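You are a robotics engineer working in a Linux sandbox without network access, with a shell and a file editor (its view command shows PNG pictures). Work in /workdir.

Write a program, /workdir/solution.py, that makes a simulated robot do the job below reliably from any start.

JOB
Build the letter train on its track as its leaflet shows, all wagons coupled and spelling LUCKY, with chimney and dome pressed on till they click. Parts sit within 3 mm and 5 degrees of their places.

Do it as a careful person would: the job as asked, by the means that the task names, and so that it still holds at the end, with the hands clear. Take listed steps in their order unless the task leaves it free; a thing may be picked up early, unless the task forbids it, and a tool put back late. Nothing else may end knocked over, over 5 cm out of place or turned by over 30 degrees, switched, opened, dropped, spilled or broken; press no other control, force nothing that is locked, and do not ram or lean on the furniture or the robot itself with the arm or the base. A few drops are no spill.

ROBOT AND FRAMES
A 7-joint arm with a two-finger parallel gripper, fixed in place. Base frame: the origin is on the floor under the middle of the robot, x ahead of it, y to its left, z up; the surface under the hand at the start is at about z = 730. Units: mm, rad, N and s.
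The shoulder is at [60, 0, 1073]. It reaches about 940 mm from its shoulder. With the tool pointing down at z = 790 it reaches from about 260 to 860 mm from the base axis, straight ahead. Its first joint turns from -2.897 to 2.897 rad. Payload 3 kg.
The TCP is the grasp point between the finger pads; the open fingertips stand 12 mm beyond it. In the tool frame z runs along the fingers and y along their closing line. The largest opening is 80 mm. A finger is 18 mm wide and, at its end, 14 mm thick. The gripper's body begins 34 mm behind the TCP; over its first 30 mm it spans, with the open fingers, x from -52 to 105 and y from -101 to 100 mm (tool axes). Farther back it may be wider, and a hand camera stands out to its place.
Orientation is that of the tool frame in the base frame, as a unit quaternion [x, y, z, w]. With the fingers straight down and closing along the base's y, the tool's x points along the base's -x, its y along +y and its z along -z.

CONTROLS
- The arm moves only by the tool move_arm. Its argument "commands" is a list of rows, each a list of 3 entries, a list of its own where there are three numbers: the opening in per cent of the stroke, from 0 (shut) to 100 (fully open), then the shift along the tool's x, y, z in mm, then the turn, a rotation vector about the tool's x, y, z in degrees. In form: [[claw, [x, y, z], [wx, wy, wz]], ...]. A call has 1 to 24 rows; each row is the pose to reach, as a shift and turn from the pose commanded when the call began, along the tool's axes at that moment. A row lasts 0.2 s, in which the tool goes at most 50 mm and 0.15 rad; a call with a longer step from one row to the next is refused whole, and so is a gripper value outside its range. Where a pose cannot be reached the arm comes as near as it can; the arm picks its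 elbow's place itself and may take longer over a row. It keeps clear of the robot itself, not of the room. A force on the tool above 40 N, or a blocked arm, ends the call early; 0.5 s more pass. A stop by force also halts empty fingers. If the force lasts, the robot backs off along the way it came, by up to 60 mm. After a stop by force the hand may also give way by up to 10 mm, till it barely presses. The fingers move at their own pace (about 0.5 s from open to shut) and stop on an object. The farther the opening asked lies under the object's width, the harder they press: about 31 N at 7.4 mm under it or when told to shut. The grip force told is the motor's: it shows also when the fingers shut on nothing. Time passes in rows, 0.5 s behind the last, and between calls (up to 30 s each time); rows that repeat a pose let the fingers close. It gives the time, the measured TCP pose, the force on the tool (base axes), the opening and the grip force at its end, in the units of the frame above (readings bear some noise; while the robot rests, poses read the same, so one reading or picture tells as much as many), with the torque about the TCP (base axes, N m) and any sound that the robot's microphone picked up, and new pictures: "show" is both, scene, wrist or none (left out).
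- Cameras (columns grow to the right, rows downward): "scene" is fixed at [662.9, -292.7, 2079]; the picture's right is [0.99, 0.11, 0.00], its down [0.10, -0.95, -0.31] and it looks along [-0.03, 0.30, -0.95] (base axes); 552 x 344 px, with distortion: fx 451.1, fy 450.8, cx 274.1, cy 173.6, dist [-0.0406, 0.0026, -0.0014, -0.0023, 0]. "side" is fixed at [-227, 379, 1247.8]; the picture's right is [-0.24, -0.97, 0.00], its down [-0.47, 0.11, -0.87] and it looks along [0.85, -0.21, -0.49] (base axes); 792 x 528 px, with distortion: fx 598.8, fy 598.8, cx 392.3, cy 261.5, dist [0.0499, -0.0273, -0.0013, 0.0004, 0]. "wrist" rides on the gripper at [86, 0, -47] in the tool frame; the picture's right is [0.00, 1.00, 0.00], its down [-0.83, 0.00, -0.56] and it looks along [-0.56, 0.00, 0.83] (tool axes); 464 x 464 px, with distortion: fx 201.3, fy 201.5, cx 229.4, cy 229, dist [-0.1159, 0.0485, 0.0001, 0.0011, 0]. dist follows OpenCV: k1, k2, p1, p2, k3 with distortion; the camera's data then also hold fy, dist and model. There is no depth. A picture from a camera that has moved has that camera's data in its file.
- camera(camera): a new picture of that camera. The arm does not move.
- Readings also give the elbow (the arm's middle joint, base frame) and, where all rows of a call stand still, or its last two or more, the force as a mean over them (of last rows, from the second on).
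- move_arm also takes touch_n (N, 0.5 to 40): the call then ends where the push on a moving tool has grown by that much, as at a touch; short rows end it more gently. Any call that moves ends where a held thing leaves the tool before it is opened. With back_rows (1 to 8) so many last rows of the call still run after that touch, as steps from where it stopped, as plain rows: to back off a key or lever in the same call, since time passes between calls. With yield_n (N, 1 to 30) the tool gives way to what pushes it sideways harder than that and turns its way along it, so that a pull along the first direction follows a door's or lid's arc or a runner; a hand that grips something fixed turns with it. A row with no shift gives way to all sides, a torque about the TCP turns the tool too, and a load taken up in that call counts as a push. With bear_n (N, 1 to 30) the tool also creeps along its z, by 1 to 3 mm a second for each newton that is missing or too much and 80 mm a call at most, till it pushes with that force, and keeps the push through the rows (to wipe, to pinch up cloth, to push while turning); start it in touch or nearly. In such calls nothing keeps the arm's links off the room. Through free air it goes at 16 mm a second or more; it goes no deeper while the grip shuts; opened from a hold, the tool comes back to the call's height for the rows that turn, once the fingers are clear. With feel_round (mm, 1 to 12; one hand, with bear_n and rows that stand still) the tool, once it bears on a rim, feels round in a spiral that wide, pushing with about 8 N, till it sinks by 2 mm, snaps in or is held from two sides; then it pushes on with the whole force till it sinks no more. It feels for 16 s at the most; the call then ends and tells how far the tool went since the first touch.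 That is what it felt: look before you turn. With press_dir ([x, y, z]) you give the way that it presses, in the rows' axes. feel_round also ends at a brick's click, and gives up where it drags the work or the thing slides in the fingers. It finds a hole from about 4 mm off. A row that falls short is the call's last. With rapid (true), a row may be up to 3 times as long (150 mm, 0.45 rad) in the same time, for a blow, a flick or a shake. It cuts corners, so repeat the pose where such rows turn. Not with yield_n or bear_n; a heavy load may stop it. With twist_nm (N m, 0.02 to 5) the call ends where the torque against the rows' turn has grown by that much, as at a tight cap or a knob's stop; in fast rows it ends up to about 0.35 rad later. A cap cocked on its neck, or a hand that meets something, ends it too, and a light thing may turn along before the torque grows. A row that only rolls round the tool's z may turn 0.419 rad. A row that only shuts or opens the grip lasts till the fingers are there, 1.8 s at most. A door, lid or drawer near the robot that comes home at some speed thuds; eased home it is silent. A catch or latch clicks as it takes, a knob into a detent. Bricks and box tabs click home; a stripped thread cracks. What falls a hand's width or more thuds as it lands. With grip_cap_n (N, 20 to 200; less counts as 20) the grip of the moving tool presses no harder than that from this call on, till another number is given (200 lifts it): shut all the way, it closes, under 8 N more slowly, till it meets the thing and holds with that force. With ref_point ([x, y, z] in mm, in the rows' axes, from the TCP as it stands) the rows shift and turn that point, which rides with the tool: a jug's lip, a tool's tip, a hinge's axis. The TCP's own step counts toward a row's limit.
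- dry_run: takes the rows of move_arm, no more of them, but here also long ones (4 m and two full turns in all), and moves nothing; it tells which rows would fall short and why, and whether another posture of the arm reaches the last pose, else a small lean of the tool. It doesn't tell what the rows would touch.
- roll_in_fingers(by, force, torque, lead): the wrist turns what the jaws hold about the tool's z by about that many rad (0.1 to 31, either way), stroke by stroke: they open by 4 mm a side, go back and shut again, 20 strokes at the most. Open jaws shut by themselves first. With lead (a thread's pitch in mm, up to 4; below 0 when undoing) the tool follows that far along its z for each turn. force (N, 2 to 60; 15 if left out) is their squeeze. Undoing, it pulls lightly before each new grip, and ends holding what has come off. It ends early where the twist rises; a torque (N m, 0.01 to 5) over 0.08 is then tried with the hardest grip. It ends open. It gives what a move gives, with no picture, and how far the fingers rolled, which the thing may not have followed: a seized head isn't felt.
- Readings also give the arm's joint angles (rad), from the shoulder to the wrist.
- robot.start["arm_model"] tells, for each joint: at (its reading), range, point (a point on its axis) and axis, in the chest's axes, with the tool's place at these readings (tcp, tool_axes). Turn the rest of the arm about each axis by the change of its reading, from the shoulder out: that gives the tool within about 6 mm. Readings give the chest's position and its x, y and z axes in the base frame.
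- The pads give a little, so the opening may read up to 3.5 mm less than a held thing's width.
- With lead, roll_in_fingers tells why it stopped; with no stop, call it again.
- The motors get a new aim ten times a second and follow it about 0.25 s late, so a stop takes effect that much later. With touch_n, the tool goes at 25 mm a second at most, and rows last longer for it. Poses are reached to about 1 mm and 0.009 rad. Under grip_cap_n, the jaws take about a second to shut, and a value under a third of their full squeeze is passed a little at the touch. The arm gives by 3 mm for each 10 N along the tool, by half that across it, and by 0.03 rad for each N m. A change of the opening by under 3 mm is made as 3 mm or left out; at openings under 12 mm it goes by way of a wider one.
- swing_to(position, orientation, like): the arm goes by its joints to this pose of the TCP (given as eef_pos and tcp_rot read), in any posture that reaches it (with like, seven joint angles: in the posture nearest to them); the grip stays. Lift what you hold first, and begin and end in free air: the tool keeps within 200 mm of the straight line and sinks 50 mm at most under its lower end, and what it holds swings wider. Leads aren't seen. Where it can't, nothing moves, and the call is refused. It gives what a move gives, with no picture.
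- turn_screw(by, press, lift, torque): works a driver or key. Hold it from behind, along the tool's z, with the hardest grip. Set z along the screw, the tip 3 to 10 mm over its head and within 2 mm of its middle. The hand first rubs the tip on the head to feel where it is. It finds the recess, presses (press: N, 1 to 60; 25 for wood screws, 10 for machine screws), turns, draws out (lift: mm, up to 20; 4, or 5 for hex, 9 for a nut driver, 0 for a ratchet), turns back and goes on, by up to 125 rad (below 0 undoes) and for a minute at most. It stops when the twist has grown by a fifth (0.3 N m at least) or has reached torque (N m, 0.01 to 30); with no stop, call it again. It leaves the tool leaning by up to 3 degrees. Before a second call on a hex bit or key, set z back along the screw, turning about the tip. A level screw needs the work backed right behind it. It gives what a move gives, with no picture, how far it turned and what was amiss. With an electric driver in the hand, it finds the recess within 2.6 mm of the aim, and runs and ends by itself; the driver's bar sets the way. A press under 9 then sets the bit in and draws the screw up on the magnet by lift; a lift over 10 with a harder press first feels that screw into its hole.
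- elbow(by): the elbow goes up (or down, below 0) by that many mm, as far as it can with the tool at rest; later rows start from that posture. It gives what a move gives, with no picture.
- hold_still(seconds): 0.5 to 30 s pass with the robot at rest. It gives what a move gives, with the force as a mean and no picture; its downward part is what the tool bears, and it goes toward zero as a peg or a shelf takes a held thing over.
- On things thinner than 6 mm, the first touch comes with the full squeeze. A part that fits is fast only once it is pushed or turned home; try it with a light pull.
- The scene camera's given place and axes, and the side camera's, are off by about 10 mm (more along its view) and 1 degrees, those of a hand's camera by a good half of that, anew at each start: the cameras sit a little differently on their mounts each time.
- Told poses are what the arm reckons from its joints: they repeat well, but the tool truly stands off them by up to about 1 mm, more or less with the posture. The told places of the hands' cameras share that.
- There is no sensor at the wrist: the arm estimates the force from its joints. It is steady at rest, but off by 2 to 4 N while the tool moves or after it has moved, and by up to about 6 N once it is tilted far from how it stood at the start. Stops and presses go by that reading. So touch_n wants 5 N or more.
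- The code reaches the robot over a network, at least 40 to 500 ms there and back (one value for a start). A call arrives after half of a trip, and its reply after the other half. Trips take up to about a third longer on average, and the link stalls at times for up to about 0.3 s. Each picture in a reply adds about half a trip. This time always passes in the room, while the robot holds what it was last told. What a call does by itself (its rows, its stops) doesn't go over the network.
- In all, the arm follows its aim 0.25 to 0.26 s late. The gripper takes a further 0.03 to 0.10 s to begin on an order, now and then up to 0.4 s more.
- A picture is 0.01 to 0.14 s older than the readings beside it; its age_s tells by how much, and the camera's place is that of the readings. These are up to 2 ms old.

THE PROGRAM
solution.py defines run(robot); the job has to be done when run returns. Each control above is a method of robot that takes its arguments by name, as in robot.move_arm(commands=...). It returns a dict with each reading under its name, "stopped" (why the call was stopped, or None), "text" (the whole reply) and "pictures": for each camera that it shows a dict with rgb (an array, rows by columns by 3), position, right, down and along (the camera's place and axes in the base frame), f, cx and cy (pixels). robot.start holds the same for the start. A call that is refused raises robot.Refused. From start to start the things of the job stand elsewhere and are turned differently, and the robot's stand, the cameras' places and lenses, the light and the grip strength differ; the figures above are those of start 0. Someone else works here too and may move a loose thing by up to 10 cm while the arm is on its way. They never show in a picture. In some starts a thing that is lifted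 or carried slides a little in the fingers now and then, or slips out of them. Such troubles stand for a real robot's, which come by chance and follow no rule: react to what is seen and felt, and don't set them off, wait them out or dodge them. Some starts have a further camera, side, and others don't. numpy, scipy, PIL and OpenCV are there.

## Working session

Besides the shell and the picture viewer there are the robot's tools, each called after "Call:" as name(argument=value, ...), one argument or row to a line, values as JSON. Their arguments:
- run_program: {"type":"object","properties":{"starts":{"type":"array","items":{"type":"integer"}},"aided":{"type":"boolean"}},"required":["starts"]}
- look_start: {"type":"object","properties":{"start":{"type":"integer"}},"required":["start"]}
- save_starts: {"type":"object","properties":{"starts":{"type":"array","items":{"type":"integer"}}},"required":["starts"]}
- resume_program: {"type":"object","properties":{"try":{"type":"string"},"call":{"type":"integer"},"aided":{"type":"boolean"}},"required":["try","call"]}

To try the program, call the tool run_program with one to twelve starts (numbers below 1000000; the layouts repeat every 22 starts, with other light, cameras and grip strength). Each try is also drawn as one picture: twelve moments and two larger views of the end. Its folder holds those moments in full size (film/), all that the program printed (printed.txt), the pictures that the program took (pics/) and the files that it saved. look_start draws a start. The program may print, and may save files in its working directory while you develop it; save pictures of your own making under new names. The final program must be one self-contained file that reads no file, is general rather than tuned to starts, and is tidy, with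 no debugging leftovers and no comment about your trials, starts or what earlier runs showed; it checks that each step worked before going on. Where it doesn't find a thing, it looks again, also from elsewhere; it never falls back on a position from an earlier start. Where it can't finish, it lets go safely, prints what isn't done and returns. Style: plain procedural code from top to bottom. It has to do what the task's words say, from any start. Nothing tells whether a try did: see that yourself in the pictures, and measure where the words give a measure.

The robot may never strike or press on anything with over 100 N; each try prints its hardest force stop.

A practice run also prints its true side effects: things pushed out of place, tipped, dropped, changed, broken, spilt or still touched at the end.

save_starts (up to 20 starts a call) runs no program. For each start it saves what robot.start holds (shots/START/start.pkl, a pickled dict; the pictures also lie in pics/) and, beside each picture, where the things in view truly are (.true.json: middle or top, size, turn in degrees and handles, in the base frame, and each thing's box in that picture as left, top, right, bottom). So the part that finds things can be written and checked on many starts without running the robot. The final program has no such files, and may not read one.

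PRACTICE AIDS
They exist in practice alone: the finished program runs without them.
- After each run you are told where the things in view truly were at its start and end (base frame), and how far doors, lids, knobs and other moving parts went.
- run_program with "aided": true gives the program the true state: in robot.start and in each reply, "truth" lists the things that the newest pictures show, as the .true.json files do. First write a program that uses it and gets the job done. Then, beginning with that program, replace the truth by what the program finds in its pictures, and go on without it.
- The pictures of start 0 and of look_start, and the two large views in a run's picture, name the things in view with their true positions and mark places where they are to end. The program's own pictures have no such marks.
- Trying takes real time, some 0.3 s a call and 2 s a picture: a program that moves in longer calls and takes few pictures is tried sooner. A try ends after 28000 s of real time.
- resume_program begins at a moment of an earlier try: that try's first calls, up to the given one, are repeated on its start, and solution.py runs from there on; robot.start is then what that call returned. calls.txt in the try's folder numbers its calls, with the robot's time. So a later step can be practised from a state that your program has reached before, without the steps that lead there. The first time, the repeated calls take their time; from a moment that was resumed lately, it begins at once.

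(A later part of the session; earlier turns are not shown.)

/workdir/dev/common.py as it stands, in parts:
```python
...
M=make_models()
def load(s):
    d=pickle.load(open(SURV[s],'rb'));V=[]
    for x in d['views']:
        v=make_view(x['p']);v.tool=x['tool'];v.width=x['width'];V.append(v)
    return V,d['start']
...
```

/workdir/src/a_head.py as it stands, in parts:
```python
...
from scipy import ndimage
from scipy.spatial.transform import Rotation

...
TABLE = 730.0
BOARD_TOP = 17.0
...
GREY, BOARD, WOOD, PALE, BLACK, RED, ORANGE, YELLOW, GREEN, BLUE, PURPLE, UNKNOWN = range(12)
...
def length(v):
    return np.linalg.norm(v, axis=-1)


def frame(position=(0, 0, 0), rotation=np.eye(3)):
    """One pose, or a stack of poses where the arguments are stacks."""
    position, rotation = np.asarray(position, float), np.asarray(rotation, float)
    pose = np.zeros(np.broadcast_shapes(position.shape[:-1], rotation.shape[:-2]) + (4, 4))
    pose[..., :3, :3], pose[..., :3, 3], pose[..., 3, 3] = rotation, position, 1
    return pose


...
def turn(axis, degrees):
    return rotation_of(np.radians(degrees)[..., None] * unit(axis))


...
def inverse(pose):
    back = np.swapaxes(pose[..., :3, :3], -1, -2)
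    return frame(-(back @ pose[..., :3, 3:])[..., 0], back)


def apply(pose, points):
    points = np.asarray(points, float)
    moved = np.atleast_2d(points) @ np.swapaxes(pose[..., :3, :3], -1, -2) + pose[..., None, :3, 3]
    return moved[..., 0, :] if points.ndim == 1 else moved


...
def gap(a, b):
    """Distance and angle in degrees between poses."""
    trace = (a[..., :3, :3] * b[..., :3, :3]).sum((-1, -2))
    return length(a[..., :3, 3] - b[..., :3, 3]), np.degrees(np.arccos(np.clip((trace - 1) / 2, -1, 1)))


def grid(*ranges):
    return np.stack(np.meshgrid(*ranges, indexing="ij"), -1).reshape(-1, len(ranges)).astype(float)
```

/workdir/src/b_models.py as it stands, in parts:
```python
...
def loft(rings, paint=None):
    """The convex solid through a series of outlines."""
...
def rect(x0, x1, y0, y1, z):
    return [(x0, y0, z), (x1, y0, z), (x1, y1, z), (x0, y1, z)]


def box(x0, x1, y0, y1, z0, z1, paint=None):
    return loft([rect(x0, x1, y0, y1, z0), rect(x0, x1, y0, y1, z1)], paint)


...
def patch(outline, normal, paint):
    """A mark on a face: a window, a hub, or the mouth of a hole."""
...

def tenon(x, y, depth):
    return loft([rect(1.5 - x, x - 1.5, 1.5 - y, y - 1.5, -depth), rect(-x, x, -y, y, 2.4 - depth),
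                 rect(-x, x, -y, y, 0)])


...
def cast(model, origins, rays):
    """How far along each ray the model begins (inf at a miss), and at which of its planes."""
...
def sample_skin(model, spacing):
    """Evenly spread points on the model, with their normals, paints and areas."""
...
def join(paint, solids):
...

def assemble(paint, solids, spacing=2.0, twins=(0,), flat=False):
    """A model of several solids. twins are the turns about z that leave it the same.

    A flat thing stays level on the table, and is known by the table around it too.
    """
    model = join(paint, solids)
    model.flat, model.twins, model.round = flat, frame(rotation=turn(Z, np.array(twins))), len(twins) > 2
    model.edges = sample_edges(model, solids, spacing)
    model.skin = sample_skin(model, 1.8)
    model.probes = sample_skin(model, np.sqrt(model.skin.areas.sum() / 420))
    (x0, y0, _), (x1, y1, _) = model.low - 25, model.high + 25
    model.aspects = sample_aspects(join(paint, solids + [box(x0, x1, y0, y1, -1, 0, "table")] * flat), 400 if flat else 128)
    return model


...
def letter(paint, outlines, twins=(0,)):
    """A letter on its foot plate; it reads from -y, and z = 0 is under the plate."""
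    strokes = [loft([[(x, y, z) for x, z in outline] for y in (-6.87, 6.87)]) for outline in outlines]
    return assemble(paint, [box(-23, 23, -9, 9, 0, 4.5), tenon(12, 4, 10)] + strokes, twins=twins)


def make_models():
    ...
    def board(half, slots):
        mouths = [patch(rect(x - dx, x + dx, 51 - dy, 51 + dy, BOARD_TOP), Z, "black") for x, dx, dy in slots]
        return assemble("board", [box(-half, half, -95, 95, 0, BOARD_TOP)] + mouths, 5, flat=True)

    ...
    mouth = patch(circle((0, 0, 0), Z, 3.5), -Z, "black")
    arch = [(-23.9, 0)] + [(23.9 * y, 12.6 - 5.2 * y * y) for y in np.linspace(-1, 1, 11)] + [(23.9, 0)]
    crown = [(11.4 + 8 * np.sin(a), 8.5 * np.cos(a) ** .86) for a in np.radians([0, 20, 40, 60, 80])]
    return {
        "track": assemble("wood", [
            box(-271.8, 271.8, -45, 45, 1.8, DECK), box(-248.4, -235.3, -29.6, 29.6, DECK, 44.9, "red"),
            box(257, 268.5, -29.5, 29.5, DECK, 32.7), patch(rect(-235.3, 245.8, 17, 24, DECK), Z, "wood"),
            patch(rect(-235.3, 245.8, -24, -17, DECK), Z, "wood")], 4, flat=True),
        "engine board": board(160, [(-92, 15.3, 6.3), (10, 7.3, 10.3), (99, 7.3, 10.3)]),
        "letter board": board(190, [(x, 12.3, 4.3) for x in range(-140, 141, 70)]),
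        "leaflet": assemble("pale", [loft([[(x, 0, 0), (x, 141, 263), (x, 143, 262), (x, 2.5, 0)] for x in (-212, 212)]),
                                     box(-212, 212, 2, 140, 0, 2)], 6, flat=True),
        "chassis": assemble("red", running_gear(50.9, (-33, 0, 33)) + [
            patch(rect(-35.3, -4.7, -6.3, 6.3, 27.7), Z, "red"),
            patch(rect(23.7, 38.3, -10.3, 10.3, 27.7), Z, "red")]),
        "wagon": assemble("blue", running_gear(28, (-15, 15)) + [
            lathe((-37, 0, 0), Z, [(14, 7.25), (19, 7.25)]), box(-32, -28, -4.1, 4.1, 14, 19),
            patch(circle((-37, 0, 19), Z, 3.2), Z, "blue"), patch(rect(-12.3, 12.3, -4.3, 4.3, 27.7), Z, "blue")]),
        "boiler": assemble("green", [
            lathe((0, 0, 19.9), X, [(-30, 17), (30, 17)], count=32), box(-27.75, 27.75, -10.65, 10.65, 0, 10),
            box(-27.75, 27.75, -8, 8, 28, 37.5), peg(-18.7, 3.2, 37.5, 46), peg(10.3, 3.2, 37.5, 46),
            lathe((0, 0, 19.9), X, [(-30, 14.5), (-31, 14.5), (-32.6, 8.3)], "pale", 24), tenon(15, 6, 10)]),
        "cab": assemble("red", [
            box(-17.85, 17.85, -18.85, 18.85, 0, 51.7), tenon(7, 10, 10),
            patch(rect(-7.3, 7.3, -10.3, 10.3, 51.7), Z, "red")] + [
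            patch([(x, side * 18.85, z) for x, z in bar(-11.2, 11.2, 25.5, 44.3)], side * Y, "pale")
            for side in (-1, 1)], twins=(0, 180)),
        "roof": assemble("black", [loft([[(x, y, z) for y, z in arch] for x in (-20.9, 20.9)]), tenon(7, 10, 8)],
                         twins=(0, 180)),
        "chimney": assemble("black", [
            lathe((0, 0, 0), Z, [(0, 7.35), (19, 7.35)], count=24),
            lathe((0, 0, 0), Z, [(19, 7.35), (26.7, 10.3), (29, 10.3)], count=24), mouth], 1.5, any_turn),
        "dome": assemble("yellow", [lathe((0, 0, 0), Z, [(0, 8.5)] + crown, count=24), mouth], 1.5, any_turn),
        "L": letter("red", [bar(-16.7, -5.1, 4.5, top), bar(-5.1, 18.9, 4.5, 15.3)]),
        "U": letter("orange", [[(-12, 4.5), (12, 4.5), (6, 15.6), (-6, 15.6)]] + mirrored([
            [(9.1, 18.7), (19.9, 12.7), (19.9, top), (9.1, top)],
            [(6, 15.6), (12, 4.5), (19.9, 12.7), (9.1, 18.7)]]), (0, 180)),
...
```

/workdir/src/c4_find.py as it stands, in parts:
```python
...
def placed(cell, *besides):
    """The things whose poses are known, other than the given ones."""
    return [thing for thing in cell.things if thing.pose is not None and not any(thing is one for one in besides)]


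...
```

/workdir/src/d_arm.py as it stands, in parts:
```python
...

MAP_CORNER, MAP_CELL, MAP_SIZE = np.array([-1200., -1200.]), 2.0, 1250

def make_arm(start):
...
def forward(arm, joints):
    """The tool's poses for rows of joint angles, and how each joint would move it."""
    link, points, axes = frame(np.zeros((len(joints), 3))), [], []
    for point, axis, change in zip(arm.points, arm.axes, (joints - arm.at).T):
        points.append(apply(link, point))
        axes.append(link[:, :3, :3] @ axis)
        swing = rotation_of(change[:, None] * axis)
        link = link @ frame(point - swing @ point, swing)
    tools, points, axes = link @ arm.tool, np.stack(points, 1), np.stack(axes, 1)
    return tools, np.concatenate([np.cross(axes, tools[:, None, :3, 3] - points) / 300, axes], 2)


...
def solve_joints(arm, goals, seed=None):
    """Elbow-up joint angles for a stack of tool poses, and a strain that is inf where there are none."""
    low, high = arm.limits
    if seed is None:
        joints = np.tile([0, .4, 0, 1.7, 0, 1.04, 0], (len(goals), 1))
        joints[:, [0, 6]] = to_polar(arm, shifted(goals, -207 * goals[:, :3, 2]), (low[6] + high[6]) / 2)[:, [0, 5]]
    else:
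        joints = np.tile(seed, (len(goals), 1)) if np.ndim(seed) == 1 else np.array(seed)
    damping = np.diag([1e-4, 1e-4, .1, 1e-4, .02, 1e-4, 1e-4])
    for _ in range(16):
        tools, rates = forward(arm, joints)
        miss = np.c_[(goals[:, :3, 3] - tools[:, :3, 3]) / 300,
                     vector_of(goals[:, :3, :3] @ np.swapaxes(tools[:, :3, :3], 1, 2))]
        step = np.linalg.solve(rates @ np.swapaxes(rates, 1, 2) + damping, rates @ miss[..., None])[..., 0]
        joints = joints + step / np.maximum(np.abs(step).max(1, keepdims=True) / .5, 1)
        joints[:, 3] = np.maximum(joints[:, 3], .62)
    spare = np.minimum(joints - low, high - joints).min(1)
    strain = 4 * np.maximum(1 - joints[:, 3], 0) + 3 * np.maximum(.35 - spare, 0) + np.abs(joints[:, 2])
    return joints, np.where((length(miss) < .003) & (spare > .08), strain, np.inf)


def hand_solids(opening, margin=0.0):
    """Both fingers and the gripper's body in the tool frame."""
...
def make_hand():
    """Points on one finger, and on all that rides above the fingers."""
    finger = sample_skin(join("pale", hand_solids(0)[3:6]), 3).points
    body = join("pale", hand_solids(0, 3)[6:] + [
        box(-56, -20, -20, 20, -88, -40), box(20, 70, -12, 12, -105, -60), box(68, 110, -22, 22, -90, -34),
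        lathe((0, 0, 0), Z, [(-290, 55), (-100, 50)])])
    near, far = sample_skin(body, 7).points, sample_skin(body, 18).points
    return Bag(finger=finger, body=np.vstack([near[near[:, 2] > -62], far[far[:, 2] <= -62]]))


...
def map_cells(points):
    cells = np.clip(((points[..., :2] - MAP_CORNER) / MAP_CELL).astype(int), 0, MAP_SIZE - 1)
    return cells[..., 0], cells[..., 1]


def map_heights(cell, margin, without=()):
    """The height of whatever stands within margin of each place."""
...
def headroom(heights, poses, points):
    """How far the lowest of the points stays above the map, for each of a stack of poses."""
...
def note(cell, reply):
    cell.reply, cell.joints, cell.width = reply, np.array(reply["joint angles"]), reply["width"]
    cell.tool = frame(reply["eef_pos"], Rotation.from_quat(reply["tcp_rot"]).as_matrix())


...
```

```bash
cd /workdir && cat > src/f_plan.py <<'E'
# ---------------------------------------------------------------- grips and plans

def sample_grips(model):
    """Tool poses on a part at which both pads hold it firmly, with the width held, the opening needed and a cost."""
    centre = model.middle * Z
    reach = 6 * int(length(model.corners - centre).max() / 6 + 3)
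    span = np.arange(-reach, reach + 1)
    cells, pad = grid(span, span), grid(np.arange(-8, 9), np.arange(-8, 9))
    x, z = grid(span[12:-12:3], span[12:-12:2]).T.astype(int) + reach
    ceiling = np.interp(span - span[x, None], (-21, -20, 23, 24, 64, 65), (-40, -34, -34, -60, -60, -34))
    found = []
    for closing in (Y,) if model.round else (Y, -Y, X, -X):
        down = np.c_[np.cross(closing, -Z), closing, -Z]
        origins = centre + cells @ down[:, ::2].T
        faces = np.array([100 - cast(model, origins + 100 * way, -way)[0].clip(0, 200) for way in (closing, -closing)])
        for pitch in turn(Y, np.arange(0, 360, 15)):
            source = np.clip(np.round(cells @ pitch[::2, ::2].T) + reach, 0, 2 * reach).astype(int)
            relief = faces[:, source @ (len(span), 1)].reshape(2, len(span), -1)
            inner, outer, shank, channel = (ndimage.maximum_filter(relief, (1, *size))
                                            for size in ((13, 13), (21, 21), (25, 29), (25, 1)))
            top, nearest = inner[:, x, z], np.where(relief[0] > -99, span, 999).min(1)
            channel = np.maximum.accumulate(channel, 2)[:, x, z + 11]
            opening = top.sum(0) + 2 * (channel - top).max(0) + 9
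            fits = ((outer[:, x, z] - top < .3) & (shank[:, x, np.maximum(z - 23, 0)] - top < 3.5)).all(0)
            fits &= (top.sum(0) > 8) & (opening < 79) & (nearest - span[z, None] > ceiling).all(1)
            under = relief[:, x[fits, None] + pad[:, 0].astype(int), z[fits, None] + pad[:, 1].astype(int)]
            touch = (under > top[:, fits, None] - .4).all(0)
            share = touch / np.maximum(touch.sum(1, keepdims=True), 1)
            middle = share @ pad
            spread = np.einsum("nk,ki,kj->nij", share, pad, pad) - middle[:, :, None] * middle[:, None]
            narrow, wide = np.sqrt(np.abs(np.linalg.eigvalsh(spread)) + 1e-6).T
            local = np.c_[span[x], (top[0] - top[1]) / 2, span[z]][fits]
            contact = centre + (local + np.insert(middle, 1, 0, 1)) @ (down @ pitch).T
            cost = 4 / wide + 2 / (narrow + 1) + length(middle) / 5 + length(contact[:, :2]) / 12 + contact[:, 2] / 60
            poses = frame(centre + (local - 3 * Z) @ (down @ pitch).T, down @ pitch)
            found.append([values[wide > 2.2] for values in (poses, top.sum(0)[fits], opening[fits], cost)])
    return Bag(**dict(zip(("poses", "widths", "openings", "costs"), map(np.concatenate, zip(*found)))))


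def some(grips, index):
    return Bag(**{key: values[index] for key, values in vars(grips).items()})


def sample_rests(model):
    """The ways in which a part lies still, as poses on the plane z = 0."""
    centre = np.average(model.skin.points, 0, model.skin.areas)
    tipped = turn(Z, np.arange(0, 360, 30)) @ turn(X, 14) @ -Z
    rests = np.zeros((0, 4, 4))
    for down in ConvexHull(model.corners).equations[:, :3]:
        rotation = Rotation.align_vectors(-Z, down)[0].as_matrix()
        points = (model.corners - centre) @ rotation.T
        height = -points[:, 2].min()
        known = (rests[:, 2, :3] @ model.twins[:, :3, :3] @ -down > .95).any()
        if not known and ((points @ tipped.T).max(0) > height - .05).all():
            rests = np.concatenate([rests, frame(Z * height - rotation @ centre, rotation)[None]])
    return rests


def hand_room(cell, heights, tools, openings, step=1):
    """How far the hand stays above the map in each pose; step thins out the points tested."""
    rooms = [headroom(heights, tools, cell.hand.body[::step])]
    for side in (1, -1):
        fingers = tools @ frame(side * Y * openings[:, None] / 2, turn(Z, 90 - 90 * side))
        rooms.append(headroom(heights, fingers, cell.hand.finger[::step]))
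    return np.min(rooms, 0)


def rate_grips(cell, model, poses, grips, maps):
    """For each pose of a part and each grip: the best way for the arm to be there, and its cost (inf if none)."""
    if model.round:
        poses = poses @ frame(rotation=turn(Z, np.degrees(np.arctan2(poses[:, 2, 1], poses[:, 2, 0]))))
    tools = (poses[:, None] @ model.twins)[:, None] @ grips.poses[:, None]
    shape, tools = tools.shape[:3], tools.reshape(-1, 4, 4)
    widths, openings = (np.broadcast_to(values[:, None], shape).ravel() for values in (grips.widths, grips.openings))
    lean = np.degrees(np.arccos(np.clip(-tools[:, 2, 2], -1, 1)))
    index = np.flatnonzero((lean < 77) & (np.abs(tools[:, 2, 1]) < .75))
    for back, spread, step in ((0, openings, 23), (0, widths, 1), (0, openings, 1), (15, openings, 3), (35, openings, 3)):
        index = index[hand_room(cell, maps.tight, tools[index] @ frame(-back * Z), spread[index], step) > 1.2]
    costs, joints = np.full(len(tools), np.inf), np.zeros((len(tools), 7))
    joints[index], strain = solve_joints(cell.arm, tools[index])
    index, strain = index[np.isfinite(strain)], strain[np.isfinite(strain)]
    room = hand_room(cell, maps.wide, tools[index], openings[index], 2)
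    costs[index] = strain + (lean[index] / 40) ** 2 + np.clip(4 - room, 0, 6) / 4
    wrists = forward(cell.arm, joints[index])[2]
    costs[index[wrists[:, 2] < maps.coarse[map_cells(wrists)] + 70]] = np.inf
    for tool in cell.shunned:
        distance, angle = gap(tools[index], tool)
        costs[index] += 4 * ((distance < 25) & (angle < 22))
    best = costs.reshape(shape).argmin(2) + np.arange(shape[0] * shape[1]).reshape(shape[:2]) * shape[2]
    return Bag(costs=costs[best], tools=tools[best], joints=joints[best])


def map_room(cell, without):
    tight, wide = map_heights(cell, 2, without), map_heights(cell, 6, without)
    return Bag(tight=tight, wide=wide, coarse=cv2.dilate(wide, np.ones((101, 101))))


def parking_poses(cell, part):
    """Poses on the boards in which a part could be put down for a while, and the board of each."""
    model, poses, boards = part.model, [], []
    heights = map_heights(cell, model.radius + 8, [part])
    for board in placed(cell):
        if board.model.paint == BOARD:
            half = board.model.high[0] - model.radius - 10
            spots = apply(board.pose, grid(np.linspace(-half, half, 6), [max(model.radius - 80, -55)], [BOARD_TOP]))
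            for spot in spots[heights[map_cells(spots)] < spots[:, 2] + 3]:
                poses += [pose for rest in sample_rests(model)
                          for pose in frame(spot, turn(Z, np.arange(0, 360, 30))) @ rest]
            for x in (x for x, size in board.model.slots if size == model.tenon):
                slot = board.pose @ frame((x, 51, BOARD_TOP))
                if map_heights(cell, 26, [part])[map_cells(slot[:3, 3])] < slot[2, 3] + 3:
                    poses += [slot, slot @ frame(rotation=turn(Z, 180))]
            boards += [board] * (len(poses) - len(boards))
    return np.array(poses).reshape(-1, 4, 4), boards


def varied(grips, costs, count):
    """Indices of good grips, at most two of them for one direction of the hand."""
    order = np.argsort(costs)[:np.isfinite(costs).sum()]
    kinds = np.unique(grips.poses[order, :3, :3].reshape(-1, 9).round(2) + 0, axis=0, return_inverse=True)[1]
    rank = np.array([(kinds[:at] == kind).sum() for at, kind in enumerate(kinds)])
    return order[rank < 2][:count]


def plan_move(cell, part, goal, base):
    """How to take a part to its goal on base; or, where one grip can't do that, to a better place to start from."""
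    model, maps = part.model, map_room(cell, [part])
    grips = grips_of(model)
    pick, place = (rate_grips(cell, model, pose[None], grips, maps) for pose in (part.pose, goal))
    total = pick.costs[0] + place.costs[0] + grips.costs
    best, row = total.argmin(), 0
    cost, column = total[best], best
    if cost > 9:
        poses, boards = parking_poses(cell, part)
        first, second = (varied(grips, way.costs[0] + grips.costs, 36) for way in (pick, place))
        if len(poses) and len(first):
            down, up = (rate_grips(cell, model, poses, some(grips, index), maps) for index in (first, second))
            there = down.costs + (pick.costs[0] + grips.costs)[first]
            onward = (up.costs + (place.costs[0] + grips.costs)[second]).min(1, initial=np.inf)
            hope = 40 - 10 * poses[:, 2, 2] + np.abs(length(poses[:, :2, 3]) - 580) / 30
            detours = there.min(1) + np.minimum(onward, hope)
            if detours.min() < cost + 2:
                row = detours.argmin()
                column = there[row].argmin()
                best, cost, place, goal, base = first[column], detours[row], down, poses[row], boards[row]
    if not np.isfinite(cost):
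        return None
    return Bag(grip=some(grips, best), cost=cost, goal=goal, base=base, pick=pick.tools[0, best],
               pick_joints=pick.joints[0, best], place=place.tools[row, column], place_joints=place.joints[row, column])


def grips_of(model):
    if model.grips is None:
        model.grips = sample_grips(model)
    return model.grips


E
python - <<'E'
p='src/a_head.py';s=open(p).read()
s=s.replace("from scipy.spatial.transform","from scipy.spatial import ConvexHull\nfrom scipy.spatial.transform");open(p,'w').write(s)
p='src/b_models.py';s=open(p).read()
s=s.replace('''def tenon(x, y, depth):
    return loft([rect(1.5 - x, x - 1.5, 1.5 - y, y - 1.5, -depth), rect(-x, x, -y, y, 2.4 - depth),
                 rect(-x, x, -y, y, 0)])
''','''def plug(x, y, depth):
    return loft([rect(1.5 - x, x - 1.5, 1.5 - y, y - 1.5, -depth), rect(-x, x, -y, y, 2.4 - depth),
                 rect(-x, x, -y, y, 0)])
''')
s=s.replace('''def assemble(paint, solids, spacing=2.0, twins=(0,), flat=False):
    """A model of several solids. twins are the turns about z that leave it the same.

    A flat thing stays level on the table, and is known by the table around it too.
    """
    model = join(paint, solids)
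''','''def assemble(paint, solids, spacing=2.0, twins=(0,), flat=False, tenon=None, slots=()):
    """A model of several solids. twins are the turns about z that leave it the same.

    A flat thing stays level on the table, and is known by the table around it too.
    A tenon is given by its half length, half width and depth.
    """
    solids = solids + ([plug(*tenon)] if tenon else [])
    model = join(paint, solids)
    model.tenon, model.slots, model.grips = tenon and tenon[:2], slots, None
''')
s=s.replace("[box(-23, 23, -9, 9, 0, 4.5), tenon(12, 4, 10)] + strokes, twins=twins)","[box(-23, 23, -9, 9, 0, 4.5)] + strokes, twins=twins, tenon=(12, 4, 10))")
s=s.replace('''        mouths = [patch(rect(x - dx, x + dx, 51 - dy, 51 + dy, BOARD_TOP), Z, "black") for x, dx, dy in slots]
        return assemble("board", [box(-half, half, -95, 95, 0, BOARD_TOP)] + mouths, 5, flat=True)''','''        mouths = [patch(rect(x - dx - .3, x + dx + .3, 50.7 - dy, 51.3 + dy, BOARD_TOP), Z, "black")
                  for x, (dx, dy) in slots]
        return assemble("board", [box(-half, half, -95, 95, 0, BOARD_TOP)] + mouths, 5, flat=True, slots=slots)''')
s=s.replace("[(-92, 15.3, 6.3), (10, 7.3, 10.3), (99, 7.3, 10.3)]","[(-92, (15, 6)), (10, (7, 10)), (99, (7, 10))]").replace("[(x, 12.3, 4.3) for x","[(x, (12, 4)) for x")
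s=s.replace('''"pale", 24), tenon(15, 6, 10)]),''','''"pale", 24)], tenon=(15, 6, 10)),''')
s=s.replace('''box(-17.85, 17.85, -18.85, 18.85, 0, 51.7), tenon(7, 10, 10),
            patch(''','''box(-17.85, 17.85, -18.85, 18.85, 0, 51.7), patch(''').replace("for side in (-1, 1)], twins=(0, 180)),","for side in (-1, 1)], twins=(0, 180), tenon=(7, 10, 10)),")
s=s.replace('''for x in (-20.9, 20.9)]), tenon(7, 10, 8)],
                         twins=(0, 180)),''','''for x in (-20.9, 20.9)])],
                         twins=(0, 180), tenon=(7, 10, 8)),''')
open(p,'w').write(s)
p='src/d_arm.py';s=open(p).read()
s=s.replace("np.array([-1200., -1200.]), 2.0, 1250","np.array([-1000., -1200.]), 1.25, 1920")
s=s.replace('''    """The tool's poses for rows of joint angles, and how each joint would move it."""''','''    """For rows of joint angles: the tool's poses, how each joint would move it, and the wrist's centre."""''')
s=s.replace("/ 300, axes], 2)","/ 300, axes], 2), points[:, 5]").replace("tools, rates = forward(arm, joints)","tools, rates, _ = forward(arm, joints)")
s=s.replace("    finger = sample_skin(join(\"pale\", hand_solids(0)[3:6]), 3).points\n","""    z, across, deep = grid((12, 9, 5, 1, -3, -6, -10, -15, -20, -24, -34), np.linspace(-1, 1, 5), np.linspace(0, 1, 4)).T
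    half, inner, outer = (np.interp(z, (-24, -7, -6), sizes) for sizes in ((10.5, 9, 9), (12, 5, 0), (27, 15, 14)))
    finger = np.c_[across * half, inner + deep * (outer - inner), z]
""")
open(p,'w').write(s)
E
cat > dev/q1.py <<'E'
from common import *
for n,m in M.items():
    if m.flat: continue
    t=time.time();g=grips_of(m);t1=time.time()-t
    r=sample_rests(m)
    print(n,len(g.costs),round(t1,1),'rests',[tuple(np.round(x[2,:3],2).tolist()) for x in r])
    for ax in (0,1):
        k=np.flatnonzero((np.abs(g.poses[:,ax,1])>.9))
        if not len(k): continue
        k=k[np.argsort(g.costs[k])];kv=k[g.poses[k,2,2]<-.99][:2]
        print('   ','xy'[ax],len(k),'pitches',len(np.unique(g.poses[k,:3,2].round(2)+0,axis=0)),[(g.poses[i,:3,3].round(1).tolist(),round(float(g.widths[i]),1),round(float(g.openings[i])),round(float(g.costs[i]),2)) for i in kv])
h=make_hand();print(len(h.finger),len(h.body))
E
cd dev && python q1.py
```

```text
chassis 12507 1.1 rests [(0.0, 0.0, -1.0), (0.0, -1.0, -0.0), (-0.0, 1.0, 0.0), (1.0, 0.0, 0.0), (0.0, 0.0, 1.0)]
    y 12507 pitches 24 [([0.0, 0.0, 12.9], 45.4, 54, 1.42), ([0.0, 0.0, 12.9], 45.4, 54, 1.42)]
wagon 11304 0.6 rests [(0.0, -1.0, -0.0), (0.0, 1.0, -0.0), (-0.0, -0.0, -1.0), (0.0, 0.0, 1.0)]
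    x 1304 pitches 24 [([0.0, 21.0, 20.9], 56.0, 65, 4.39), ([0.0, -21.0, 20.9], 56.0, 65, 4.39)]
    y 10000 pitches 24 [([0.0, 0.0, 14.9], 45.4, 54, 1.4), ([0.0, 0.0, 12.9], 45.4, 54, 1.4)]
boiler 12541 0.4 rests [(0.57, 0.0, 0.82), (0.0, 0.93, 0.36), (0.0, 0.0, 1.0), (-0.57, 0.0, 0.82), (-0.0, -0.93, 0.36), (-1.0, 0.0, 0.0), (1.0, 0.0, 0.0)]
    x 5864 pitches 24 [([-1.3, 0.0, 23.0], 62.6, 72, 1.67), ([-1.3, 0.0, 23.0], 62.6, 72, 1.67)]
    y 6677 pitches 24 [([0.0, 0.0, 23.0], 34.1, 43, 1.82), ([0.0, 0.0, 23.0], 34.1, 43, 1.82)]
cab 31290 0.6 rests [(-0.0, 0.0, -1.0), (-1.0, 0.0, 0.0), (0.0, -1.0, 0.0), (0.0, 0.0, 1.0)]
    x 15806 pitches 24 [([0.0, 0.0, 21.9], 35.7, 45, 1.47), ([0.0, 0.0, 21.9], 35.7, 45, 1.47)]
    y 15484 pitches 24 [([0.0, 0.0, 21.9], 37.7, 47, 1.47), ([0.0, 0.0, 21.9], 37.7, 47, 1.47)]
roof 16548 0.4 rests [(-0.0, -1.0, 0.0), (0.0, 0.0, 1.0), (0.0, 0.04, -1.0), (-1.0, 0.0, 0.0)]
    x 9304 pitches 24 [([0.0, 0.0, 9.3], 41.8, 51, 1.39), ([0.0, 0.0, 9.3], 41.8, 51, 1.39)]
    y 7244 pitches 24 [([0.0, 0.0, 7.3], 47.8, 57, 1.59), ([0.0, 0.0, 7.3], 47.8, 57, 1.59)]
chimney 729 0.0 rests [(-0.01, 0.0, 1.0), (-0.99, 0.13, 0.11), (-0.0, 0.0, -1.0)]
    y 729 pitches 24 [([0.0, 0.0, 11.5], 14.8, 30, 1.79), ([0.0, 0.0, 9.5], 14.8, 30, 2.08)]
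dome 1141 0.0 rests [(-0.0, 0.0, 1.0), (0.92, 0.38, 0.0), (-0.0, 0.0, -1.0)]
    y 1141 pitches 24 [([0.0, 0.0, 8.6], 17.1, 26, 2.21), ([0.0, 0.0, 10.6], 17.1, 26, 2.24)]
L 17480 0.5 rests [(0.0, 1.0, 0.0), (1.0, 0.0, 0.0), (-0.0, -1.0, 0.0), (-0.62, 0.0, 0.78), (-0.84, 0.0, -0.54), (0.62, 0.0, 0.78)]
    x 7052 pitches 24 [([-10.9, 0.0, 28.3], 11.6, 69, 2.57), ([-10.9, 0.0, 28.3], 11.6, 69, 2.57)]
    y 10428 pitches 24 [([0.0, 0.0, 22.3], 13.7, 23, 2.44), ([0.0, 0.0, 22.3], 13.7, 23, 2.44)]
U 21862 0.6 rests [(0.0, 1.0, 0.0), (-0.0, 0.0, -1.0), (-0.62, 0.0, 0.78), (-1.0, 0.0, 0.0)]
    x 8904 pitches 24 [([0.0, 0.0, 24.3], 39.8, 49, 1.59), ([0.0, 0.0, 24.3], 39.8, 49, 1.59)]
    y 12958 pitches 24 [([3.0, 0.0, 22.3], 13.7, 23, 2.72), ([-3.0, 0.0, 22.3], 13.7, 23, 2.72)]
C 15951 0.5 rests [(0.06, 1.0, -0.06), (0.06, -1.0, -0.06), (-0.62, 0.0, 0.78), (-1.0, 0.0, 0.0), (0.62, 0.0, 0.78), (1.0, 0.0, -0.1), (-0.0, 0.0, -1.0)]
    x 3774 pitches 24 [([0.0, 0.0, 46.3], 38.0, 47, 2.89), ([0.0, 0.0, 46.3], 38.0, 47, 2.89)]
    y 12177 pitches 24 [([0.0, 0.0, 50.3], 13.7, 23, 2.13), ([0.0, 0.0, 50.3], 13.7, 23, 2.13)]
K 16002 0.5 rests [(0.0, 1.0, 0.0), (-1.0, 0.0, 0.0), (-0.62, 0.0, 0.78), (-0.0, 0.0, -1.0), (1.0, 0.0, -0.09), (-0.0, -1.0, -0.04), (0.62, 0.0, 0.78)]
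    x 3322 pitches 24 [([0.4, 0.0, 56.3], 38.2, 47, 4.17), ([0.4, 0.0, 54.3], 38.2, 47, 4.17)]
    y 12680 pitches 24 [([0.0, 0.0, 24.3], 13.7, 23, 1.69), ([0.0, 0.0, 24.3], 13.7, 23, 1.69)]
Y 15218 0.6 rests [(0.0, 1.0, 0.0), (-0.0, 0.0, -1.0), (-0.62, 0.0, 0.78), (-1.0, 0.0, 0.0)]
    x 3366 pitches 24 [([0.0, 0.0, 56.3], 43.3, 52, 4.14), ([0.0, 0.0, 54.3], 43.3, 52, 4.14)]
    y 11852 pitches 24 [([0.0, 0.0, 22.3], 13.7, 23, 1.62), ([0.0, 0.0, 22.3], 13.7, 23, 1.62)]
220 1003
```

```bash
cd /workdir && python - <<'E'
p='src/f_plan.py';s=open(p).read()
s=s.replace('''            found.append([values[wide > 2.2] for values in (poses, top.sum(0)[fits], opening[fits], cost)])
''','''            good = np.argsort(cost)[:(cost < min(cost.min(initial=9) + 2, 6.5)).sum()]
            good = good[wide[good] > 2.2][::1 + len(good) // 70]
            found.append([values[good] for values in (poses, top.sum(0)[fits], opening[fits], cost)])
''')
s=s.replace("        if not known and ((points @ tipped.T).max(0) > height - .05).all():","""        square = np.abs(down).max() > .9 and down[2] < .5
        if square and not known and ((points @ tipped.T).max(0) > height - .05).all():""")
open(p,'w').write(s)
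E
cat > dev/q2.py <<'E'
from common import *
def make_cell(s):
    d=pickle.load(open(f'/tmp/cell{s}.pkl','rb'));st=pickle.load(open(f'/workdir/shots/{s}/start.pkl','rb'))
    cell=Bag(things=[Bag(name=n,model=M[n],pose=p) for n,p in d['things']],held=None,table=TABLE,arm=make_arm(st),hand=make_hand(),bench=d['bench'],shunned=[]);note(cell,st)
    return cell
def steps(cell):
    T={t.name:t for t in cell.things};W=[t for t in cell.things if t.name=='wagon']
    W.sort(key=lambda w:apply(inverse(T['track'].pose),w.pose[:3,3])[0])
    S=[(T['chassis'],T['track'],(-182,0,18.5))]+[(w,T['track'],(-85+74*i,0,18.5)) for i,w in enumerate(W)]
    S+=[(T['boiler'],T['chassis'],(-20,0,27.7)),(T['cab'],T['chassis'],(31,0,27.7)),(T['roof'],T['cab'],(0,0,51.7)),(T['chimney'],T['boiler'],(-18.7,0,37.5)),(T['dome'],T['boiler'],(10.3,0,37.5))]
    return S+[(T[n],w,(0,0,27.7)) for n,w in zip('LUCKY',W)]
lean=lambda t:int(np.degrees(np.arccos(np.clip(-t[2,2],-1,1))))
if __name__=='__main__':
  for s in map(int,sys.argv[1:]):
    cell=make_cell(s);t0=time.time();o=[]
    for part,base,off in steps(cell):
        goal=base.pose@frame(off);txt=part.name+':'
        for hop in range(4):
            if part.pose is None: break
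            p=plan_move(cell,part,goal,base)
            if p is None: txt+='FAIL';break
            txt+=f"{'xy'[int(abs(p.grip.poses[1,1])>.5)]}{lean(p.pick)}/{lean(p.place)}({p.cost:.0f})"
            part.pose=p.goal
            if p.base is base: break
            txt+=f'>[{p.goal[2,2]:.1f}]'
        part.pose=goal;o.append(txt)
    print(s,round(time.time()-t0),'s',' '.join(o),flush=True)
E
cd dev; export OMP_NUM_THREADS=1 OPENBLAS_NUM_THREADS=1; (python q2.py 0 1 2 3 5 6 7 > /tmp/o1 2>&1 &  python q2.py 8 9 10 13 18 20 21 >/tmp/o2 2>&1; wait); cat /tmp/o1 /tmp/o2
```

```text
0 18 s chassis:y32/15(3) wagon:y0/0(3) wagon:y0/0(3) wagon:y0/0(3) wagon:y0/0(3) wagon:y0/0(3) boiler:y0/0(2) cab:y0/0(2) roof:x0/0(2) chimney:y7/6(42)>[0.1]y6/6(42)>[0.1]y6/6(42)>[0.1]y6/6(42)>[0.1] dome:y1/0(4) L:y14/15(3) U:y60/60(9) C:y15/14(3) K:y0/0(2) Y:y0/0(2)
1 12 s chassis:y19/0(3) wagon:y0/0(3) wagon:y0/0(3) wagon:y0/0(3) wagon:y15/14(5) wagon:y1/15(3) boiler:x0/0(2) cab:y0/0(2) roof:y11/14(4) chimney:y7/6(42)>[0.1]y6/6(42)>[0.1]y6/6(42)>[0.1]y6/6(42)>[0.1] dome:y1/0(4) L:y14/14(3) U:x15/15(3) C:y30/29(4) K:y0/0(2) Y:y14/15(2)
2 21 s chassis:y0/0(3) wagon:y0/0(3) wagon:y0/0(3) wagon:y0/0(3) wagon:y0/0(3) wagon:y24/0(3) boiler:y0/0(2) cab:y0/0(1) roof:y0/0(2) chimney:FAIL dome:y2/0(4) L:y14/15(3) U:x15/15(3) C:x2/4(44)>[-0.1]x4/4(44)>[-0.1]x4/4(44)>[-0.1]x4/4(44)>[-0.1] K:y0/0(2) Y:y0/0(2)
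3 18 s chassis:y0/0(2) wagon:x9/15(7)>[1.0]y0/0(3) wagon:y0/0(3) wagon:y12/15(4) wagon:FAIL wagon:y30/30(5) boiler:y0/0(2) cab:y0/0(1) roof:x0/0(2) chimney:y6/6(42)>[0.1]y6/6(42)>[0.1]y6/6(42)>[0.1]y6/6(42)>[0.1] dome:y1/0(4) L:y12/15(4) U:x45/45(9)>[1.0]x0/0(2) C:y0/0(2) K:y15/15(2) Y:y29/30(4)
5 15 s chassis:y0/0(2) wagon:y0/0(3) wagon:y0/0(3) wagon:y0/0(3) wagon:y14/15(3) wagon:y15/15(34)>[1.0]y15/15(34)>[1.0]y15/15(34)>[1.0]y15/15(34)>[1.0] boiler:y0/0(2) cab:y0/0(1) roof:x0/0(2) chimney:FAIL dome:y0/0(4) L:y0/0(3) U:y30/30(6) C:y0/0(2) K:y15/15(3) Y:y29/30(5)
6 19 s chassis:y0/0(2) wagon:y11/14(3) wagon:y0/0(3) wagon:y0/0(3) wagon:y0/0(3) wagon:x11/15(8)>[1.0]y15/14(3) boiler:y0/0(2) cab:y0/0(1) roof:y2/30(3) chimney:y6/6(42)>[0.1]y6/6(42)>[0.1]y6/6(42)>[0.1]y6/6(42)>[0.1] dome:y2/0(4) L:y0/0(3) U:x15/14(2) C:y0/0(2) K:y0/0(2) Y:x2/0(43)>[0.0]x0/0(42)>[0.0]x59/29(8)
7 10 s chassis:y0/0(2) wagon:y0/0(3) wagon:y1/29(4) wagon:y0/0(3) wagon:y13/0(3) wagon:y29/29(9)>[1.0]y15/15(4) boiler:y0/0(2) cab:y0/0(1) roof:FAIL chimney:FAIL dome:y1/0(4) L:y14/14(3) U:x0/0(2) C:y30/30(3) K:y0/0(2) Y:y14/15(3)
8 66 s chassis:FAIL wagon:x14/15(37)>[1.0]y0/0(34)>[1.0]y0/0(34)>[1.0]y0/0(34)>[1.0] wagon:y15/15(8)>[1.0]y29/30(5) wagon:y15/15(4) wagon:y0/0(3) wagon:x10/15(7)>[1.0]y0/0(3) boiler:y0/0(32)>[1.0]x0/0(32)>[1.0]x0/0(32)>[1.0]x0/0(32)>[1.0] cab:y0/0(32)>[1.0]y0/0(32)>[1.0]y0/0(32)>[1.0]y0/0(32)>[1.0] roof:x30/59(15)>[0.0]x14/75(9) chimney:y6/6(42)>[0.1]y6/6(42)>[0.1]y6/6(42)>[0.1]y6/6(42)>[0.1] dome:FAIL L:y0/0(10)>[1.0]x30/30(7) U:x15/15(3) C:y14/15(3) K:x0/0(5) Y:y0/0(2)
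9 16 s chassis:y0/0(3) wagon:x0/0(7)>[1.0]y0/0(3) wagon:y0/0(3) wagon:y0/0(3) wagon:y0/0(3) wagon:y45/45(9)>[1.0]y15/14(3) boiler:y0/0(2) cab:y0/0(2) roof:y2/30(4) chimney:y6/8(42)>[0.1]y6/6(42)>[0.1]y6/6(42)>[0.1]y6/6(42)>[0.1] dome:y0/0(4) L:y14/15(3) U:FAIL C:x30/30(8) K:y0/0(2) Y:y0/0(2)
10 27 s chassis:y0/0(2) wagon:y14/45(5) wagon:y0/0(3) wagon:y0/0(3) wagon:y0/0(3) wagon:y11/15(6)>[1.0]y0/0(3) boiler:y0/0(2) cab:y0/0(1) roof:x0/0(2) chimney:y7/6(42)>[0.1]y6/6(42)>[0.1]y6/6(42)>[0.1]y6/6(42)>[0.1] dome:y0/0(4) L:y14/15(3) U:x0/0(2) C:x13/12(44)>[-0.1]x4/4(44)>[-0.1]x4/4(44)>[-0.1]x4/4(44)>[-0.1] K:y0/0(2) Y:x0/60(10)>[1.0]y0/0(2)
13 16 s chassis:y0/0(2) wagon:y0/0(3) wagon:y0/0(3) wagon:y0/0(7)>[1.0]y0/0(5) wagon:y24/0(8)>[1.0]y29/29(5) wagon:FAIL boiler:y0/0(2) cab:y0/0(2) roof:x0/0(2) chimney:FAIL dome:y0/0(4) L:y0/0(3) U:x30/30(3) C:x45/44(10)>[1.0]y14/14(3) K:y29/29(4) Y:FAIL
18 22 s chassis:y0/0(2) wagon:y0/0(3) wagon:y0/0(3) wagon:y0/0(3) wagon:y0/0(3) wagon:y10/15(4) boiler:x4/5(7)>[0.4]x54/14(5) cab:y0/0(1) roof:x0/0(2) chimney:y8/6(42)>[0.1]y6/6(42)>[0.1]y6/6(42)>[0.1]y6/6(42)>[0.1] dome:FAIL L:x13/30(45)>[0.0]x59/30(10)>[1.0]y15/14(3) U:FAIL C:x15/15(4) K:y0/0(2) Y:y14/15(2)
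20 14 s chassis:y25/0(4) wagon:x4/29(7)>[1.0]y0/0(3) wagon:y0/0(3) wagon:y0/0(3) wagon:y0/0(3) wagon:y15/15(4) boiler:y0/0(2) cab:y0/0(1) roof:x0/0(2) chimney:y8/6(42)>[0.1]y6/6(42)>[0.1]y6/6(42)>[0.1]y6/6(42)>[0.1] dome:FAIL L:y0/0(3) U:x0/0(2) C:y0/0(2) K:y0/0(2) Y:FAIL
21 39 s chassis:y20/0(3) wagon:y0/0(3) wagon:y0/0(3) wagon:y24/0(4) wagon:x14/15(8)>[1.0]y0/0(3) wagon:y11/15(3) boiler:y0/0(2) cab:y0/0(1) roof:y0/0(2) chimney:y7/6(42)>[0.1]y6/6(42)>[0.1]y6/6(42)>[0.1]y6/6(42)>[0.1] dome:y12/14(45)>[0.0]y0/0(43)>[0.0]y0/0(43)>[0.0]y0/0(43)>[0.0] L:y0/0(3) U:x0/0(2) C:y0/0(2) K:FAIL Y:y0/0(2)
```

```bash
cd /workdir/dev && cat > q3.py <<'E'
from q2 import *
def dbg(cell,part,pose,label):
    model=part.model;g=grips_of(model);maps=map_room(cell,[part])
    if model.round: pose=pose@frame(rotation=turn(Z,np.degrees(np.arctan2(pose[2,1],pose[2,0]))))
    print(label,pose[:3,3].round(),'up',pose[2,:3].round(2),'r',round(length(pose[:2,3]-(60,0))))
    keys,kind=np.unique(g.poses[:,:3,1:3].reshape(-1,6).round(2)+0,axis=0,return_inverse=True)
    seen={}
    for k,key in enumerate(keys):
        gg=some(g,kind==k);tools=((pose@model.twins)[:,None]@gg.poses).reshape(-1,4,4);n=len(model.twins)
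        w,o=np.tile(gg.widths,n),np.tile(gg.openings,n)
        ln=np.degrees(np.arccos(np.clip(-tools[:,2,2],-1,1)));ok=(ln<77)&(np.abs(tools[:,2,1])<.75)
        if not ok.any(): continue
        tools,w,o=tools[ok],w[ok],o[ok]
        body=headroom(maps.tight,tools,cell.hand.body);r=np.minimum(hand_room(cell,maps.tight,tools,w),hand_room(cell,maps.tight,tools,o))
        ik=np.isfinite(solve_joints(cell.arm,tools)[1])
        y,z=key[::2],key[1::2]
        print(f"  y{y.round().astype(int)} z{z.round(2)} lean {ln[ok].min():.0f} n{len(tools)} body {body.max():.1f} all {r.max():.1f} ik {ik.sum()} both {(ik&(r>1.2)).sum()}") if (r.max()>-4 or '-a' in sys.argv) else None
s=int(sys.argv[1]);cell=make_cell(s)
for part,base,off in steps(cell):
    goal=base.pose@frame(off)
    if part.name==sys.argv[2]:
        dbg(cell,part,part.pose,'pick')
        if '-p' not in sys.argv: dbg(cell,part,goal,'place')
        break
    part.pose=goal
E
python q3.py 0 chimney -a
```

```text
pick [271. 429. 753.] up [ 0.99 -0.    0.13] r 478
  y[0 1 0] z[-1.  0.  0.] lean 8 n196 body 47.6 all 6.3 ik 196 both 10
  y[0 1 0] z[-0.97  0.   -0.26] lean 7 n203 body 39.6 all 6.3 ik 203 both 8
  y[0 1 0] z[-0.97  0.    0.26] lean 23 n203 body 40.5 all 4.4 ik 203 both 6
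  y[0 1 0] z[-0.87  0.   -0.5 ] lean 22 n168 body 9.5 all 4.7 ik 116 both 0
  y[0 1 0] z[-0.87  0.    0.5 ] lean 38 n161 body 32.8 all 4.3 ik 161 both 4
  y[0 1 0] z[-0.71  0.   -0.71] lean 37 n196 body -20.2 all -20.2 ik 112 both 0
  y[0 1 0] z[-0.71  0.    0.71] lean 53 n196 body 14.8 all 3.9 ik 196 both 6
  y[0 1 0] z[-0.5   0.   -0.87] lean 52 n182 body -42.3 all -42.3 ik 104 both 0
  y[0 1 0] z[-0.5   0.    0.87] lean 68 n182 body -2.5 all -2.5 ik 182 both 0
  y[0 1 0] z[-0.26  0.   -0.97] lean 67 n196 body -60.2 all -60.2 ik 140 both 0
  y[0 1 0] z[ 0.26  0.   -0.97] lean 67 n196 body -19.2 all -19.2 ik 112 both 0
  y[0 1 0] z[ 0.5   0.   -0.87] lean 52 n182 body -0.7 all -0.7 ik 6 both 0
  y[0 1 0] z[0.5  0.   0.87] lean 68 n182 body -49.8 all -49.8 ik 104 both 0
  y[0 1 0] z[ 0.71  0.   -0.71] lean 37 n196 body 18.1 all 3.9 ik 0 both 0
  y[0 1 0] z[0.71 0.   0.71] lean 53 n196 body -32.4 all -32.4 ik 112 both 0
  y[0 1 0] z[ 0.87  0.   -0.5 ] lean 22 n168 body 36.3 all 4.7 ik 24 both 0
  y[0 1 0] z[0.87 0.   0.5 ] lean 38 n168 body -4.6 all -4.6 ik 96 both 0
  y[0 1 0] z[ 0.97  0.   -0.26] lean 7 n203 body 47.8 all 6.3 ik 87 both 0
  y[0 1 0] z[0.97 0.   0.26] lean 23 n203 body 24.2 all 4.4 ik 116 both 6
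  y[0 1 0] z[1. 0. 0.] lean 8 n196 body 47.8 all 6.3 ik 112 both 10
place [513. 428. 813.] up [0. 0. 1.] r 623
  y[0 1 0] z[-0.97  0.   -0.26] lean 75 n696 body 51.0 all -0.8 ik 386 both 0
  y[0 1 0] z[-0.87  0.   -0.5 ] lean 60 n576 body 65.8 all -2.8 ik 353 both 0
  y[0 1 0] z[-0.71  0.   -0.71] lean 45 n672 body 74.4 all -1.8 ik 560 both 0
  y[0 1 0] z[-0.5   0.   -0.87] lean 30 n624 body 43.9 all -3.2 ik 572 both 0
  y[0 1 0] z[-0.26  0.   -0.97] lean 15 n672 body 35.3 all -0.8 ik 616 both 0
  y[0 1 0] z[ 0.  0. -1.] lean 0 n552 body 27.6 all -0.5 ik 483 both 0
  y[0 1 0] z[ 0.26  0.   -0.97] lean 15 n672 body 35.4 all -0.8 ik 582 both 0
  y[0 1 0] z[ 0.5   0.   -0.87] lean 30 n624 body 43.5 all -3.2 ik 493 both 0
  y[0 1 0] z[ 0.71  0.   -0.71] lean 45 n672 body 41.7 all -1.8 ik 364 both 0
  y[0 1 0] z[ 0.87  0.   -0.5 ] lean 60 n576 body 16.4 all -2.8 ik 192 both 0
  y[0 1 0] z[ 0.97  0.   -0.26] lean 75 n696 body -3.0 all -3.0 ik 203 both 0
```

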